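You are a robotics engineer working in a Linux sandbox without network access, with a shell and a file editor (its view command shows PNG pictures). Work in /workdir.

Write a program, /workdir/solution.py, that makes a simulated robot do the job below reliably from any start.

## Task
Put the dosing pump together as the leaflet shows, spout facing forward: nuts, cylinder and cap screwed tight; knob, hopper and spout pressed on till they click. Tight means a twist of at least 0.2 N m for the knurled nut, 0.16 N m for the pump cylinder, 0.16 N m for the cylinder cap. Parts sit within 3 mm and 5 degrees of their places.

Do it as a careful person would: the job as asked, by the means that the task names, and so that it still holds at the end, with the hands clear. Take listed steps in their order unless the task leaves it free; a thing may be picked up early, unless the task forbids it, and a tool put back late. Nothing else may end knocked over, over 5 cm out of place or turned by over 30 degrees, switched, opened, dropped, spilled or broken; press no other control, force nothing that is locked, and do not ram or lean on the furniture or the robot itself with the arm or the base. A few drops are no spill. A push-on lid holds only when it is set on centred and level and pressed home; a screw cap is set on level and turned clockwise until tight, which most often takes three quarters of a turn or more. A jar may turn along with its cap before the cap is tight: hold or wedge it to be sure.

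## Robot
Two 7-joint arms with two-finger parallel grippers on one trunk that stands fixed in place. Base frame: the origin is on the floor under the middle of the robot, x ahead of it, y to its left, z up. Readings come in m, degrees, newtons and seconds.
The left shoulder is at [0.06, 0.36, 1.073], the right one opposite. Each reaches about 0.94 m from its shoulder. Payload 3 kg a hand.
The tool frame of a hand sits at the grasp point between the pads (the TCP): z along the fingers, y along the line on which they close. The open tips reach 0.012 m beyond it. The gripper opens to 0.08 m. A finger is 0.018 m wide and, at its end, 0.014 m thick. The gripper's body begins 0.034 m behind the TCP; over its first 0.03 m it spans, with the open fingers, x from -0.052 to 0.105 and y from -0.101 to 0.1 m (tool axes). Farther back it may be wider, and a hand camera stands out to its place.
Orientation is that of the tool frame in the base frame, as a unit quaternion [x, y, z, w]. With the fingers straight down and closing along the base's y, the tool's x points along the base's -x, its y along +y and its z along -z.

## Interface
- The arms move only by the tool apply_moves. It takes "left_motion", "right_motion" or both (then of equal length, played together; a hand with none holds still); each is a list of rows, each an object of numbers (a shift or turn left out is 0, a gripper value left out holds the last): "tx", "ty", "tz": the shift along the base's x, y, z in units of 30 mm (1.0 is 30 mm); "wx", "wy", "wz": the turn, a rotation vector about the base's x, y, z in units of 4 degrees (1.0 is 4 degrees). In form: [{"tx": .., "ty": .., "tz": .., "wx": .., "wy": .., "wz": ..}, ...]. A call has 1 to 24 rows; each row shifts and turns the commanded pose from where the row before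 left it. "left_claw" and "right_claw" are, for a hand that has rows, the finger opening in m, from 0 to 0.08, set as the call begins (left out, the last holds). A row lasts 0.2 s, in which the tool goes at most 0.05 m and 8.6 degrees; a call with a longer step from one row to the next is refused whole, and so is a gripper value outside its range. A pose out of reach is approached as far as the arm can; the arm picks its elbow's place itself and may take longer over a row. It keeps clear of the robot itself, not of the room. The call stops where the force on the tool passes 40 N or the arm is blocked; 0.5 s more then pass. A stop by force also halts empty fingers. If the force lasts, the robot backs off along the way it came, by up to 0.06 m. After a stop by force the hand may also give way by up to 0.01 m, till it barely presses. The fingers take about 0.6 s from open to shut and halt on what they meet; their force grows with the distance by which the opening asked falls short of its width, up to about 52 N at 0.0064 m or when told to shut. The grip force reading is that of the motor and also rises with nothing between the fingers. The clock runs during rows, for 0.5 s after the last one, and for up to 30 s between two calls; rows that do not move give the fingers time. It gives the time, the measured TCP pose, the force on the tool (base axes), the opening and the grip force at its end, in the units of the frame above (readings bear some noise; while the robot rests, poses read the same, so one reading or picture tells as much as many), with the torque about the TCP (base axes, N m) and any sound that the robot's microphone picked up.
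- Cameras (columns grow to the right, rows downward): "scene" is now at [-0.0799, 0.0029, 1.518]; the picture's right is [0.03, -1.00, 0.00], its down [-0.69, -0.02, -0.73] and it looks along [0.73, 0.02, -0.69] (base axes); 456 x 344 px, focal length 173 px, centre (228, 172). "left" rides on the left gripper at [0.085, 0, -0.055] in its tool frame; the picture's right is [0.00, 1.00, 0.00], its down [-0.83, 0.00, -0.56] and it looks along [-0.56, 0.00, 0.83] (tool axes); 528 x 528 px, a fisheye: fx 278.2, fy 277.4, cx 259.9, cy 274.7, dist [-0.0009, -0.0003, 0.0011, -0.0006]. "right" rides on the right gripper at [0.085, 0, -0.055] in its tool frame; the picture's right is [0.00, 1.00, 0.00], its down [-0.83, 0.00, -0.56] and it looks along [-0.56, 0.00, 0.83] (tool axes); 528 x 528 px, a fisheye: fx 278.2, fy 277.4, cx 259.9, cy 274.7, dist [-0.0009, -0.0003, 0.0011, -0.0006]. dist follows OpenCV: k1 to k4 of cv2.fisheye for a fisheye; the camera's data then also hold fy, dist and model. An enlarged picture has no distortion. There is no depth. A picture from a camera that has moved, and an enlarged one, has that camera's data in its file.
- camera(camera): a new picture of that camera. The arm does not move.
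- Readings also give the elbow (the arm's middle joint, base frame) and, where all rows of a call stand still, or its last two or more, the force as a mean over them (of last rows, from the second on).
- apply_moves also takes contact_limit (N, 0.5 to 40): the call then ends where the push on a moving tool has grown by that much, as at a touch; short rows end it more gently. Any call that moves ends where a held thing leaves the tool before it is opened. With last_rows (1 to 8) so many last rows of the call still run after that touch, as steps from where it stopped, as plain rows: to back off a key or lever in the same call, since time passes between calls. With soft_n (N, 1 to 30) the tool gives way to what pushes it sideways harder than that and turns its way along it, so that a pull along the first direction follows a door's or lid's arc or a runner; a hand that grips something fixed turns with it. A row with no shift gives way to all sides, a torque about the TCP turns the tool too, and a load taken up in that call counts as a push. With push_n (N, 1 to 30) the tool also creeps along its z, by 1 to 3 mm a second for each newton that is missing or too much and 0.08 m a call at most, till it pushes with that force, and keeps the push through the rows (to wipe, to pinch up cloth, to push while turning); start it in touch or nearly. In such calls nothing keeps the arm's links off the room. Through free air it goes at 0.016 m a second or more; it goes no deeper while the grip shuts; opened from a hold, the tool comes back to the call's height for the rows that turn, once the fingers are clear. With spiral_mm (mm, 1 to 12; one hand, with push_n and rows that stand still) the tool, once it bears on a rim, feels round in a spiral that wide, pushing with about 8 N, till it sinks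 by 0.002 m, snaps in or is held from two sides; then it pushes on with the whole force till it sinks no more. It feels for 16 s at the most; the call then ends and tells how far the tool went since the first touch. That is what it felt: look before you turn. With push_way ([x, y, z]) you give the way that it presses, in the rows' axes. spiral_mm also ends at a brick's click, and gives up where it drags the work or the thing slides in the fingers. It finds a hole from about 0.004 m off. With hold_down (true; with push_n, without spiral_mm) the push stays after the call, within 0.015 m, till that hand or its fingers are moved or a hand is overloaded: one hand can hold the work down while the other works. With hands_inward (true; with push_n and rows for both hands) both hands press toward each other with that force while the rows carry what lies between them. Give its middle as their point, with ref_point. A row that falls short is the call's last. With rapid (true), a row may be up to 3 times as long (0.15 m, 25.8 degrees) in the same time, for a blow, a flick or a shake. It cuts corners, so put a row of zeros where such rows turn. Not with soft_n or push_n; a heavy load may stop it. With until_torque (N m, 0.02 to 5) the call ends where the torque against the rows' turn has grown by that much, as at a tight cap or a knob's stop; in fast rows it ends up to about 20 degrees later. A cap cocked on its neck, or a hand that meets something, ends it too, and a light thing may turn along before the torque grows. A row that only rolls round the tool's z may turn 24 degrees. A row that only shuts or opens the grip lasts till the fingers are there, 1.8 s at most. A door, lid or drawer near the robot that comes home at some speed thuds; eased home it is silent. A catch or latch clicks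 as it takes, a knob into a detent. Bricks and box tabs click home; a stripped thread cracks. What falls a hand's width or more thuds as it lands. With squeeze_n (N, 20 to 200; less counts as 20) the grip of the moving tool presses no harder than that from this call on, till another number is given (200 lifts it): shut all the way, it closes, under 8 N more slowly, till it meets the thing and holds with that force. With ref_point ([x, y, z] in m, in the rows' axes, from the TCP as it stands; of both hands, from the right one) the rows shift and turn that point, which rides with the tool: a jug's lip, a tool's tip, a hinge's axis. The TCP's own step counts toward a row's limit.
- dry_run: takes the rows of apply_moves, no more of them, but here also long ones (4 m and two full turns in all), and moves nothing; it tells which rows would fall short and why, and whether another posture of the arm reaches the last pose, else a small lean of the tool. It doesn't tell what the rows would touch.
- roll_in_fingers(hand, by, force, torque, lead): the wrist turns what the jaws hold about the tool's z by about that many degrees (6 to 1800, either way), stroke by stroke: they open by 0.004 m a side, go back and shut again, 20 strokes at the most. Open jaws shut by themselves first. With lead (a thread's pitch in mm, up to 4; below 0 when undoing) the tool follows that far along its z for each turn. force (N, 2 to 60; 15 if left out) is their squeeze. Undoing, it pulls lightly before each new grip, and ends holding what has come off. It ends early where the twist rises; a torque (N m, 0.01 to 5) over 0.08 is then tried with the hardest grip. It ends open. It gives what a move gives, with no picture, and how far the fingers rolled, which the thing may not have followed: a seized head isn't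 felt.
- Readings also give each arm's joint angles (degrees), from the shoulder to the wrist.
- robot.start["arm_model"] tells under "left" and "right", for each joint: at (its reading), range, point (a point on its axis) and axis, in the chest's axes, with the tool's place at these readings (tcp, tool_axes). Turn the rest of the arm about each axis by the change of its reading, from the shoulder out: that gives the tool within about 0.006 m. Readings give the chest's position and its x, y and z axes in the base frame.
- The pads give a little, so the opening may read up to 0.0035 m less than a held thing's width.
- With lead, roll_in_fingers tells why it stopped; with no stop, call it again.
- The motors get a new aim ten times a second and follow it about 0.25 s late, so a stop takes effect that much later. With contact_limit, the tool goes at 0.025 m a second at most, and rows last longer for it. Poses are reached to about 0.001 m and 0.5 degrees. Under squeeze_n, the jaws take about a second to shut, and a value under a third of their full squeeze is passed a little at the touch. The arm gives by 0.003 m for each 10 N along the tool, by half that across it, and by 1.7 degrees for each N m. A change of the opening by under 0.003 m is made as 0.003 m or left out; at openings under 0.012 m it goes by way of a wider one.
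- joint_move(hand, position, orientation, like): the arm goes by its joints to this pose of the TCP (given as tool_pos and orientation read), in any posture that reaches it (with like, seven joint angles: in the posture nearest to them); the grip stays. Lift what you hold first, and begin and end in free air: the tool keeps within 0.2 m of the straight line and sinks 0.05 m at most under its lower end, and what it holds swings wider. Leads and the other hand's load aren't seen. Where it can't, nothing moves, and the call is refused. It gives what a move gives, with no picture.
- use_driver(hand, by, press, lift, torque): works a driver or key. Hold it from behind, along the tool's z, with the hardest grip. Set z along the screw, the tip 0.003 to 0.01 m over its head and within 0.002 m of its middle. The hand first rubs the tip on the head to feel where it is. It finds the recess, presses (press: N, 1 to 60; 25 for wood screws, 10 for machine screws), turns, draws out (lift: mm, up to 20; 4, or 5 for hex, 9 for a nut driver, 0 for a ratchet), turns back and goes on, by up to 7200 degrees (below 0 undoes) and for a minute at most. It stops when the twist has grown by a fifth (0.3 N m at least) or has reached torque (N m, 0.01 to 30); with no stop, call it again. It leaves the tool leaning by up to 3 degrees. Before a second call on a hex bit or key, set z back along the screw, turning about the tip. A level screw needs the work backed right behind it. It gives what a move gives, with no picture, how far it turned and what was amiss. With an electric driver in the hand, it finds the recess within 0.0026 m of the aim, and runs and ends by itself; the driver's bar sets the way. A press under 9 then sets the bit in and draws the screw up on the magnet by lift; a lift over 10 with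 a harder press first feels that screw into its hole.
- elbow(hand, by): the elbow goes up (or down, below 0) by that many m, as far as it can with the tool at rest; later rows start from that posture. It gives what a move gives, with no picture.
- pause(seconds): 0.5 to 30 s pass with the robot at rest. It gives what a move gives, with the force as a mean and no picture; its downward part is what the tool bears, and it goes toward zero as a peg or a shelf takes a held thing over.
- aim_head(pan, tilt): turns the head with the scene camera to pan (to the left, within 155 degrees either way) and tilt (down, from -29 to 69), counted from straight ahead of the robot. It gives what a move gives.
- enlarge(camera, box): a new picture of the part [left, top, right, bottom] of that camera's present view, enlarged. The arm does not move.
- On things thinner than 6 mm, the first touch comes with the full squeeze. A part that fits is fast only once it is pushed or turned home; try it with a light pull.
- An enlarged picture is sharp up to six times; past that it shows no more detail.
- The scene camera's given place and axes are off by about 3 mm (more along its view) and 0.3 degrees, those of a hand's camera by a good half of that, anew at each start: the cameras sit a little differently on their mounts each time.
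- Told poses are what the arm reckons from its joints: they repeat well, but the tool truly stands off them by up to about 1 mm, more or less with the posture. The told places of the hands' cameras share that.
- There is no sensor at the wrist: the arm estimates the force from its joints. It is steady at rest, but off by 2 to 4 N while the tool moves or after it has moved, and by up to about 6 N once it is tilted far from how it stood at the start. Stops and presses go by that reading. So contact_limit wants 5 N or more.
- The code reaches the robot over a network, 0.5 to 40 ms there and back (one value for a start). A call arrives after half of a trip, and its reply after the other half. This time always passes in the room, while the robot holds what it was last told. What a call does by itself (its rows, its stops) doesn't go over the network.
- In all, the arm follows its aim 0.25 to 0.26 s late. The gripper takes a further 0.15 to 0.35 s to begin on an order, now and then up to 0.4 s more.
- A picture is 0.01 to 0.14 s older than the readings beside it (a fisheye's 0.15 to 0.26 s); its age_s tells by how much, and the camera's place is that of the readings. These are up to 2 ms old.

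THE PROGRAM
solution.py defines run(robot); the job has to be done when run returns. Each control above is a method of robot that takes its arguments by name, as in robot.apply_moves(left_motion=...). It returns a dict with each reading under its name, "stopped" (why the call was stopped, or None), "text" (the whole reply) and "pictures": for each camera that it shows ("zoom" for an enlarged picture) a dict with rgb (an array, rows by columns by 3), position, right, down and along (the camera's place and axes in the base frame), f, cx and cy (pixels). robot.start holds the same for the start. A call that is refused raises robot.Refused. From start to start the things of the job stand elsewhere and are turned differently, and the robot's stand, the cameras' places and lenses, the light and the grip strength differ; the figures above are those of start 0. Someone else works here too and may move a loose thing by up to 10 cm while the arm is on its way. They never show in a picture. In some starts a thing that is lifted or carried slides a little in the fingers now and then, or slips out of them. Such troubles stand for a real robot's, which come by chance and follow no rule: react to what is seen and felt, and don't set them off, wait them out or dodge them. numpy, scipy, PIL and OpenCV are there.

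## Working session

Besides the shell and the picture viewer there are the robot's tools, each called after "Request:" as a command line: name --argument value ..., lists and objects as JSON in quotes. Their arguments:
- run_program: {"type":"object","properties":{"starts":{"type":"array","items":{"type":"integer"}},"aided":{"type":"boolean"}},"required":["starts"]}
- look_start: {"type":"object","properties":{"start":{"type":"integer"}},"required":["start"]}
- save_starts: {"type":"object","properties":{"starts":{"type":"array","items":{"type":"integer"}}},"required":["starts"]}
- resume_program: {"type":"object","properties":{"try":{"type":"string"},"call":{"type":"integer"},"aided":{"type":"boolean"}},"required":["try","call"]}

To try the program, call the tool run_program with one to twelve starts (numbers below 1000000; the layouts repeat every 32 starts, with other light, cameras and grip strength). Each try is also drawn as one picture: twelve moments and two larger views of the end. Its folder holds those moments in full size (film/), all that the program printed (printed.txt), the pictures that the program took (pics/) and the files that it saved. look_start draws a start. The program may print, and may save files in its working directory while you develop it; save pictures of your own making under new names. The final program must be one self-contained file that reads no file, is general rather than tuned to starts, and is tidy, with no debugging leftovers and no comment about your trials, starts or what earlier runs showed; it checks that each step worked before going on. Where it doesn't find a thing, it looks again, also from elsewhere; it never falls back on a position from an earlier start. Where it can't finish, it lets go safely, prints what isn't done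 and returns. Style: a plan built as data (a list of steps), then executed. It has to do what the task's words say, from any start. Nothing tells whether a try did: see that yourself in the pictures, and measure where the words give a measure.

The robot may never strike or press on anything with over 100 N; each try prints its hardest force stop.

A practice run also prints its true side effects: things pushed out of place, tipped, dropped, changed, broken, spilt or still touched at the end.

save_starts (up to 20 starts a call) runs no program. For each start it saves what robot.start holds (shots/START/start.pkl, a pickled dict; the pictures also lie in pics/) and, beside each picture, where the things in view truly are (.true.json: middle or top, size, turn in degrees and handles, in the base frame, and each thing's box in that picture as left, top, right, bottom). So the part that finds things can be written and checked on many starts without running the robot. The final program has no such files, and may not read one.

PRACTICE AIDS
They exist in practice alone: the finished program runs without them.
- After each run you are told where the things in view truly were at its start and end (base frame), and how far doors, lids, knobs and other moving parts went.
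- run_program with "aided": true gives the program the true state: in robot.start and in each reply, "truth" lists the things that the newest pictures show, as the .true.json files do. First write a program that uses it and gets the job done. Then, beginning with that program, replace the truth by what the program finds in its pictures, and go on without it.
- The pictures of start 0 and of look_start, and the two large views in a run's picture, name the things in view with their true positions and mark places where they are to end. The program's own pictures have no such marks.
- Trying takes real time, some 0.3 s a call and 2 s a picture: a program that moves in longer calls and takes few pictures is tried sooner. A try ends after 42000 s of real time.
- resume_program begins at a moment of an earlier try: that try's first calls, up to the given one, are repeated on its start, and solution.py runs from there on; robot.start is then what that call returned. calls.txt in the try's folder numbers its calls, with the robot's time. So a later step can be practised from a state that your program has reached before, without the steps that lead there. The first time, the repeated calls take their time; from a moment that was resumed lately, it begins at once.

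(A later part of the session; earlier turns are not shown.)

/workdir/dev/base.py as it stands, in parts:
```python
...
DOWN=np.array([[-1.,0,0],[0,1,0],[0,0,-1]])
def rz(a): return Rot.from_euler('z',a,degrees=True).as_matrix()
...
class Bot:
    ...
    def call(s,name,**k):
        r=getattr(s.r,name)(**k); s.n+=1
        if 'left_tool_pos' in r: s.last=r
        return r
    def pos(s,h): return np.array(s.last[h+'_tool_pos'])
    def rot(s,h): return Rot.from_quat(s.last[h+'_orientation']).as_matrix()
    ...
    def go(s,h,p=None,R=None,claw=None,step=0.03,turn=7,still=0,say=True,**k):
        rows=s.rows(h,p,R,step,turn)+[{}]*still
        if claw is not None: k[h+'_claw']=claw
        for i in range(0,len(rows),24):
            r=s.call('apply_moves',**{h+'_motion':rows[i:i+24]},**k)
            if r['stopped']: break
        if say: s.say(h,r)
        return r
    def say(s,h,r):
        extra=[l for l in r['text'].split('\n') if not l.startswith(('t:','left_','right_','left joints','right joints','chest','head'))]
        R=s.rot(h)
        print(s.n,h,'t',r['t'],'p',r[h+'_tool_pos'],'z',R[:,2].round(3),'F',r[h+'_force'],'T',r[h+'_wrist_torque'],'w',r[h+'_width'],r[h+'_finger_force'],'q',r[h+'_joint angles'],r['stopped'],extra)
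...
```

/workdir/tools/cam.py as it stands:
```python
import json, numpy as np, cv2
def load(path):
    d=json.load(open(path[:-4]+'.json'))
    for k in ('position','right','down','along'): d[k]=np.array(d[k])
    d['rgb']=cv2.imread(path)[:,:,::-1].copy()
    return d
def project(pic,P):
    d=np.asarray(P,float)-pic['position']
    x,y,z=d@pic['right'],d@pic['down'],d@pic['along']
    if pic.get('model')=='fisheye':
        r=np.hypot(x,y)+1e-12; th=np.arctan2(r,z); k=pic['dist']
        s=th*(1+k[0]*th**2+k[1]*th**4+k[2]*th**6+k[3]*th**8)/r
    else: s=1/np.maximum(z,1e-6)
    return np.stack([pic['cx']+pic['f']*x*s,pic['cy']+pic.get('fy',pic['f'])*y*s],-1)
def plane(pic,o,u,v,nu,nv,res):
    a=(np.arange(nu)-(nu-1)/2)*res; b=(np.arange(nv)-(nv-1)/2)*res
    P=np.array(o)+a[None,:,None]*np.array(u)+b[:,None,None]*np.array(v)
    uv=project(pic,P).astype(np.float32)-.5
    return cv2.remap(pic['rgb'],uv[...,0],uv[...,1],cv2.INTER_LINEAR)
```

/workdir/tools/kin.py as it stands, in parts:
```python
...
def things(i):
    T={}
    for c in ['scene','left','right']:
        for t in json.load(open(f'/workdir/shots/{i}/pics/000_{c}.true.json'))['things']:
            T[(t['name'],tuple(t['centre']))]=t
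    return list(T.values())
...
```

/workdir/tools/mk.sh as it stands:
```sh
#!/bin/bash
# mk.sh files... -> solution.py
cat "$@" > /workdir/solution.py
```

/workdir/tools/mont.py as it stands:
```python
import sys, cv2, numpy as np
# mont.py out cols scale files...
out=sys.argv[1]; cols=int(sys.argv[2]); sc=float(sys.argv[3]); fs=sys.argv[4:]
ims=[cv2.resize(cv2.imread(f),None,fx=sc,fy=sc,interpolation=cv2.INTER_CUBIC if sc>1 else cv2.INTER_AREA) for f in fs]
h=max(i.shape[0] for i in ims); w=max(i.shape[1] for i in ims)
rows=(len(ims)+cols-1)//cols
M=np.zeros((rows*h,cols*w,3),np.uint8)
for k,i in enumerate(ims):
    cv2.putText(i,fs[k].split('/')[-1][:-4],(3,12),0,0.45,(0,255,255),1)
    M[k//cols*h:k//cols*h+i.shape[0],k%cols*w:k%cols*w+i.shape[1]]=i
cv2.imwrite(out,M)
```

Request:
run_program --starts '[0]' --aided true

```text
start 0: the program ran to its end; ended at 194 s after 136 calls; force stops 1, the hardest at 40 N; side effects: none; picture: runs/006_start0/film.png
truly, at the start (base frame, m): pump stand middle [0.694, 0.069, 0.78], turned 60.0 degrees; valve block middle [0.712, 0.459, 0.76], turned 16.0 degrees; pump gasket middle [0.734, 0.382, 0.758], turned 16.0 degrees; valve cover middle [0.757, 0.304, 0.755], turned 16.0 degrees; valve seat middle [0.71, -0.204, 0.757], turned -82.0 degrees; valve ball middle [0.645, -0.212, 0.753], turned -82.0 degrees; valve seat middle [0.72, -0.279, 0.757], turned -82.0 degrees; valve ball middle [0.655, -0.288, 0.753], turned -82.0 degrees; pump piston middle [0.851, -0.261, 0.795], turned -82.0 degrees; knurled nut middle [0.665, -0.363, 0.754], turned -82.0 degrees; knurled nut middle [0.73, -0.354, 0.754], turned -82.0 degrees; pump cylinder middle [0.841, -0.186, 0.783], turned -82.0 degrees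; cylinder cap middle [0.775, -0.195, 0.753], turned -82.0 degrees; piston knob middle [0.785, -0.27, 0.756], turned -82.0 degrees; pump hopper middle [0.861, -0.337, 0.791], turned -82.0 degrees; pump spout middle [0.793, -0.361, 0.767], turned 8.0 degrees
truly, at the end (base frame, m): pump stand middle [0.694, 0.069, 0.78], turned 60.0 degrees; valve block middle [0.712, 0.459, 0.76], turned 16.0 degrees; pump gasket middle [0.734, 0.382, 0.758], turned 16.0 degrees; valve cover middle [0.757, 0.304, 0.755], turned 16.0 degrees; valve seat middle [0.71, -0.204, 0.757], turned -82.0 degrees; valve ball middle [0.645, -0.213, 0.753], turned -83.0 degrees; valve seat middle [0.72, -0.279, 0.757], turned -82.0 degrees; valve ball middle [0.655, -0.288, 0.753], turned -82.0 degrees; pump piston middle [0.851, -0.262, 0.795], turned -83.0 degrees; knurled nut middle [0.664, -0.363, 0.754], turned -83.0 degrees; knurled nut middle [0.73, -0.354, 0.754], turned -82.0 degrees; pump cylinder middle [0.841, -0.186, 0.783], turned -82.0 degrees; cylinder cap middle [0.775, -0.195, 0.753], turned -82.0 degrees; piston knob middle [0.784, -0.27, 0.756], turned -82.0 degrees; pump hopper middle [0.861, -0.337, 0.791], turned -83.0 degrees; pump spout middle [0.793, -0.361, 0.767], turned 8.0 degrees
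.001 -1.   ] F [-0.5, 0.3, 0.3] T [0.09, -0.31, -0.16] w 0.0271 30.6 q [3.1, 39.1, -3.2, 112.5, 4.1, 28.9, -11.3] None []
37 right t 54.1 p [0.6206, -0.1301, 0.9879] z [ 0.  0. -1.] F [-0.4, 1.0, 0.4] T [-0.06, -0.19, 0.0] w 0.0271 30.8 q [20.0, 14.8, 2.4, 111.8, -0.7, 53.4, 22.9] None []
50 right t 71.5 p [0.8405, -0.1854, 0.8169] z [-0.002 -0.004 -1.   ] F [-0.8, -1.2, 0.6] T [0.16, -0.37, -0.01] w 0.0338 31.3 q [14.0, 71.5, -3.3, 41.1, 3.1, 67.5, 3.9] None []
52 right t 75.5 p [0.6206, -0.1302, 1.014] z [-0.006  0.002 -1.   ] F [-0.9, 1.0, -3.3] T [0.14, -0.19, -0.21] w 0.0338 31.2 q [24.6, 13.1, -2.5, 110.0, 0.9, 57.1, 21.5] None []
65 right t 91.8 p [0.8512, -0.2613, 0.8316] z [-0.002 -0.002 -1.   ] F [-1.6, 0.6, -0.4] T [0.31, -0.48, -0.21] w 0.01 31.0 q [12.1, 68.6, -11.0, 44.9, 11.0, 67.2, -4.4] None []
67 right t 95.8 p [0.62, -0.1295, 1.0176] z [ 0.006  0.004 -1.   ] F [-0.4, 2.7, 0.1] T [-0.21, -0.23, -0.17] w 0.01 30.3 q [37.4, 13.0, -16.0, 110.4, 4.4, 56.9, 19.5] None []
80 right t 113.4 p [0.7749, -0.1954, 0.7757] z [ 0.  0. -1.] F [0.2, -0.6, 0.6] T [0.22, -0.08, -0.16] w 0.0 5.7 q [29.3, 58.6, -22.1, 76.1, 24.9, 50.0, -7.4] None []
82 right t 116.8 p [0.6204, -0.1302, 0.9884] z [ 0.006 -0.    -1.   ] F [-0.5, -0.5, -0.4] T [0.14, 0.11, -0.19] w 0.0 5.4 q [51.1, 16.8, -30.6, 111.9, 10.4, 53.8, 15.5] None []
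95 right t 133.0 p [0.8606, -0.3374, 0.8344] z [ 0.004  0.004 -1.   ] F [-0.6, 0.6, -0.5] T [0.04, -0.26, -0.19] w 0.0554 30.6 q [12.2, 72.4, -26.4, 41.0, 27.0, 70.6, -13.9] None []
97 right t 137.4 p [0.6201, -0.13, 1.0246] z [ 0.002  0.004 -1.   ] F [-1.1, 0.6, -0.5] T [0.16, -0.34, -0.01] w 0.0554 30.2 q [61.7, 16.1, -42.4, 109.5, 12.8, 59.0, 13.7] None []
110 right t 154.3 p [0.7847, -0.2699, 0.7664] z [ 0.002  0.004 -1.   ] F [-0.4, 1.2, 0.8] T [0.08, -0.11, -0.1] w 0.0251 30.0 q [33.0, 64.1, -36.3, 75.6, 41.6, 53.6, -20.5] None []
112 right t 158.4 p [0.6201, -0.131, 0.9897] z [-0.     0.002 -1.   ] F [0.0, 0.2, -0.5] T [0.1, -0.35, -0.13] w 0.0251 29.9 q [74.7, 25.4, -57.7, 110.8, 25.6, 57.6, 5.0] None []
125 right t 177.5 p [0.793, -0.3622, 0.8033] z [ 0.001  0.004 -1.   ] F [-0.8, 2.5, 1.5] T [-0.36, -0.28, -0.03] w 0.0 22.2 q [23.4, 58.5, -32.7, 77.1, 34.8, 54.3, -115.2] None ['stops so far: 1, the hardest at 40 N']
127 right t 182.6 p [0.6206, -0.1311, 0.9984] z [ 0.002 -0.006 -1.   ] F [-1.2, 0.9, 0.1] T [0.03, -0.25, -0.22] w 0.0 21.9 q [80.6, 29.5, -65.4, 109.8, 30.5, 60.7, 2.6] None ['stops so far: 1, the hardest at 40 N']
```

```bash
cd /workdir; head -5 runs/006_start0/printed.txt | cut -c1-150; cat > /tmp/a.py <<'E'
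import sys,glob; sys.path.insert(0,'/workdir/tools')
from cam import *
fs=sorted(glob.glob('/workdir/runs/006_start0/pics/*zoom.png'))
sel=[0,1,2,3,4,6,7]
tiles=[]
for k in sel:
    p=load(fs[3*k+1])
    im=plane(p,[.62,-.13,.98],[-1,0,0],[0,0,-1],240 if k!=6 else 320,560,.0002)
    for y in range(30,560,25): cv2.line(im,(0,y),(8 if (y-280)%50 else 16,y),(255,255,0),1)
    tiles.append(im)
A=np.hstack(tiles)
w=A.shape[1]//7
B=np.hstack([cv2.resize(load(fs[3*k+2])['rgb'][::-1,::-1],(w,w),interpolation=cv2.INTER_AREA) for k in sel])
C=np.hstack([cv2.resize(load(fs[3*k])['rgb'][::-1,::-1],(w,w),interpolation=cv2.INTER_AREA) for k in sel])
cv2.imwrite('/tmp/m.png',np.vstack([A[:,:7*w],B,C])[:,:,::-1])
E
python3 /tmp/a.py
```

```text
5 right t 10.5 p [0.6447, -0.2122, 0.7604] z [ 0.004  0.    -1.   ] F [-0.9, 0.8, 2.0] T [0.08, -0.24, -0.34] w 0.0231 26.5 q [9.2, 38.8, 4.7, 113.4, 
7 right t 13.3 p [0.6194, -0.1298, 0.9872] z [ 0.002  0.002 -1.   ] F [-1.0, 0.1, -0.5] T [-0.24, -0.24, -0.14] w 0.0 0.1 q [14.7, 14.7, 8.1, 112.3, -
20 right t 29.8 p [0.7094, -0.2042, 0.7696] z [ 0.004  0.004 -1.   ] F [-0.9, -0.4, 1.0] T [0.11, -0.32, -0.1] w 0.0233 30.1 q [11.1, 45.7, 2.6, 97.6,
22 right t 33.0 p [0.6201, -0.1303, 0.9921] z [ 0.002 -0.004 -1.   ] F [0.4, 1.1, 0.2] T [-0.09, -0.11, -0.09] w 0.0232 30.3 q [17.6, 14.4, 5.1, 111.8
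35 right t 50.0 p [0.6649, -0.3626, 0.7606] z [-0.008 -0.001 -1.   ] F [-0.5, 0.3, 0.3] T [0.09, -0.31, -0.16] w 0.0271 30.6 q [3.1, 39.1, -3.2, 112.5
```

View /tmp/m.png

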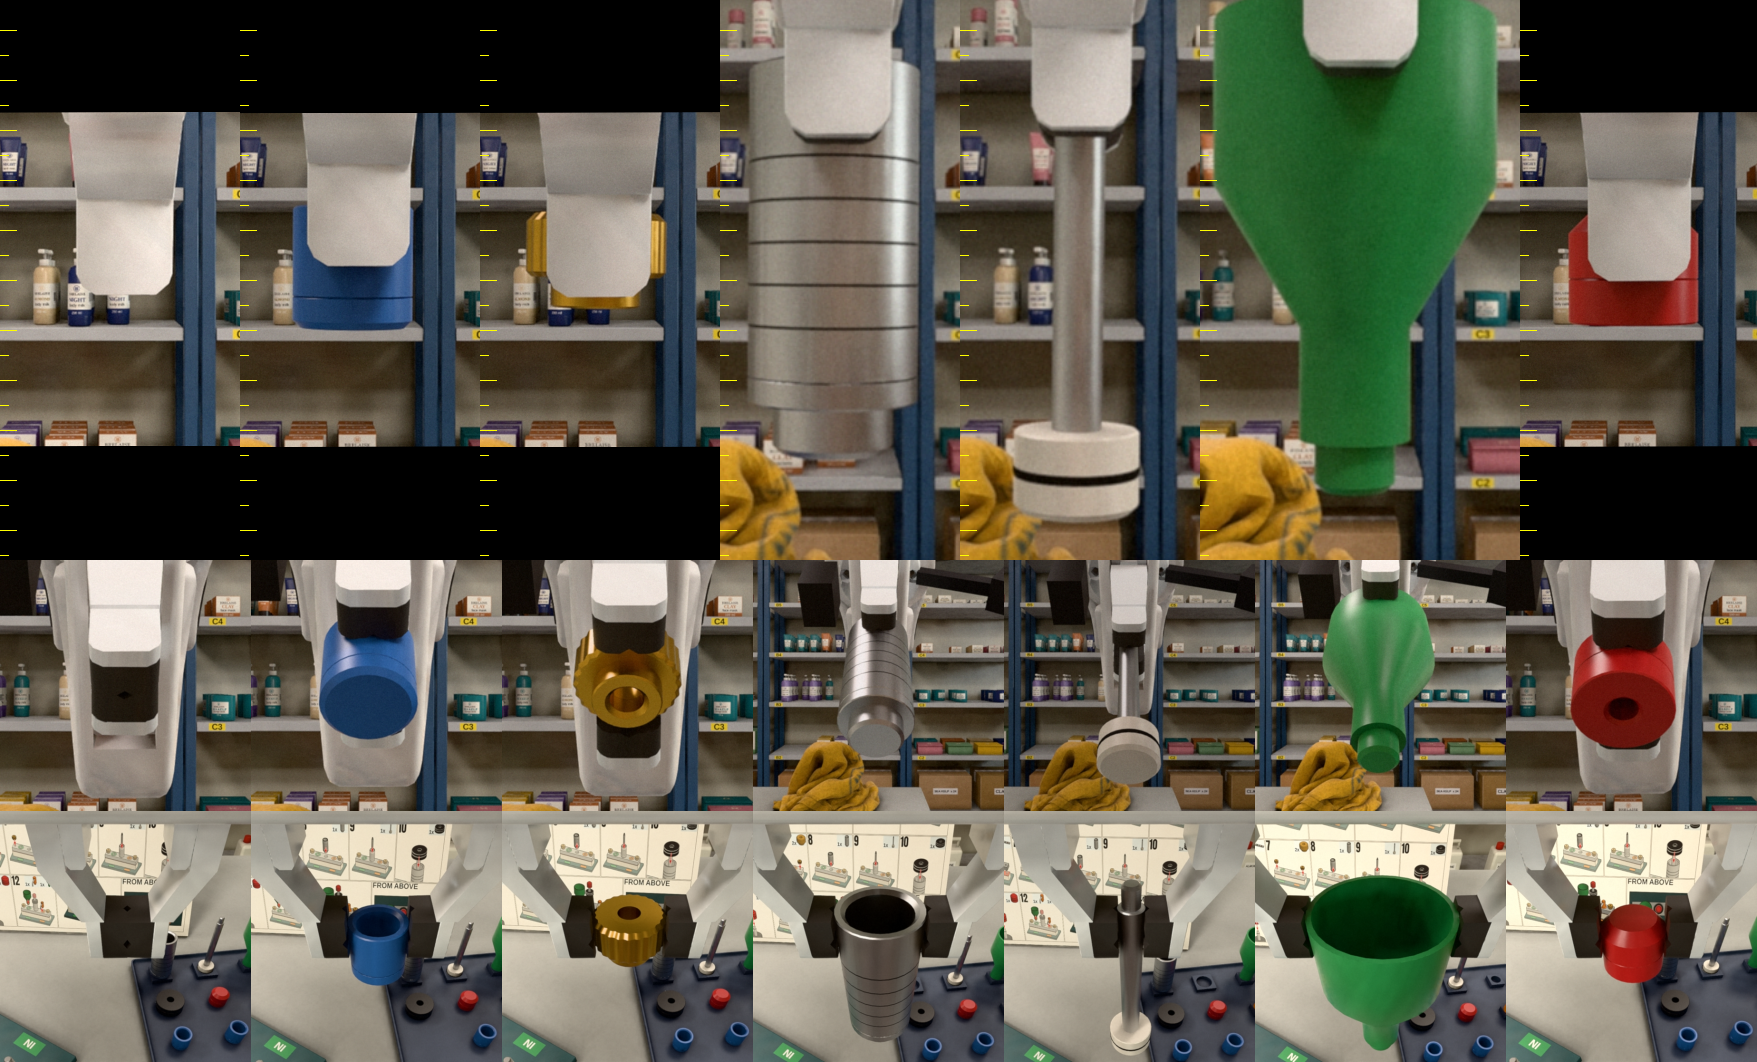

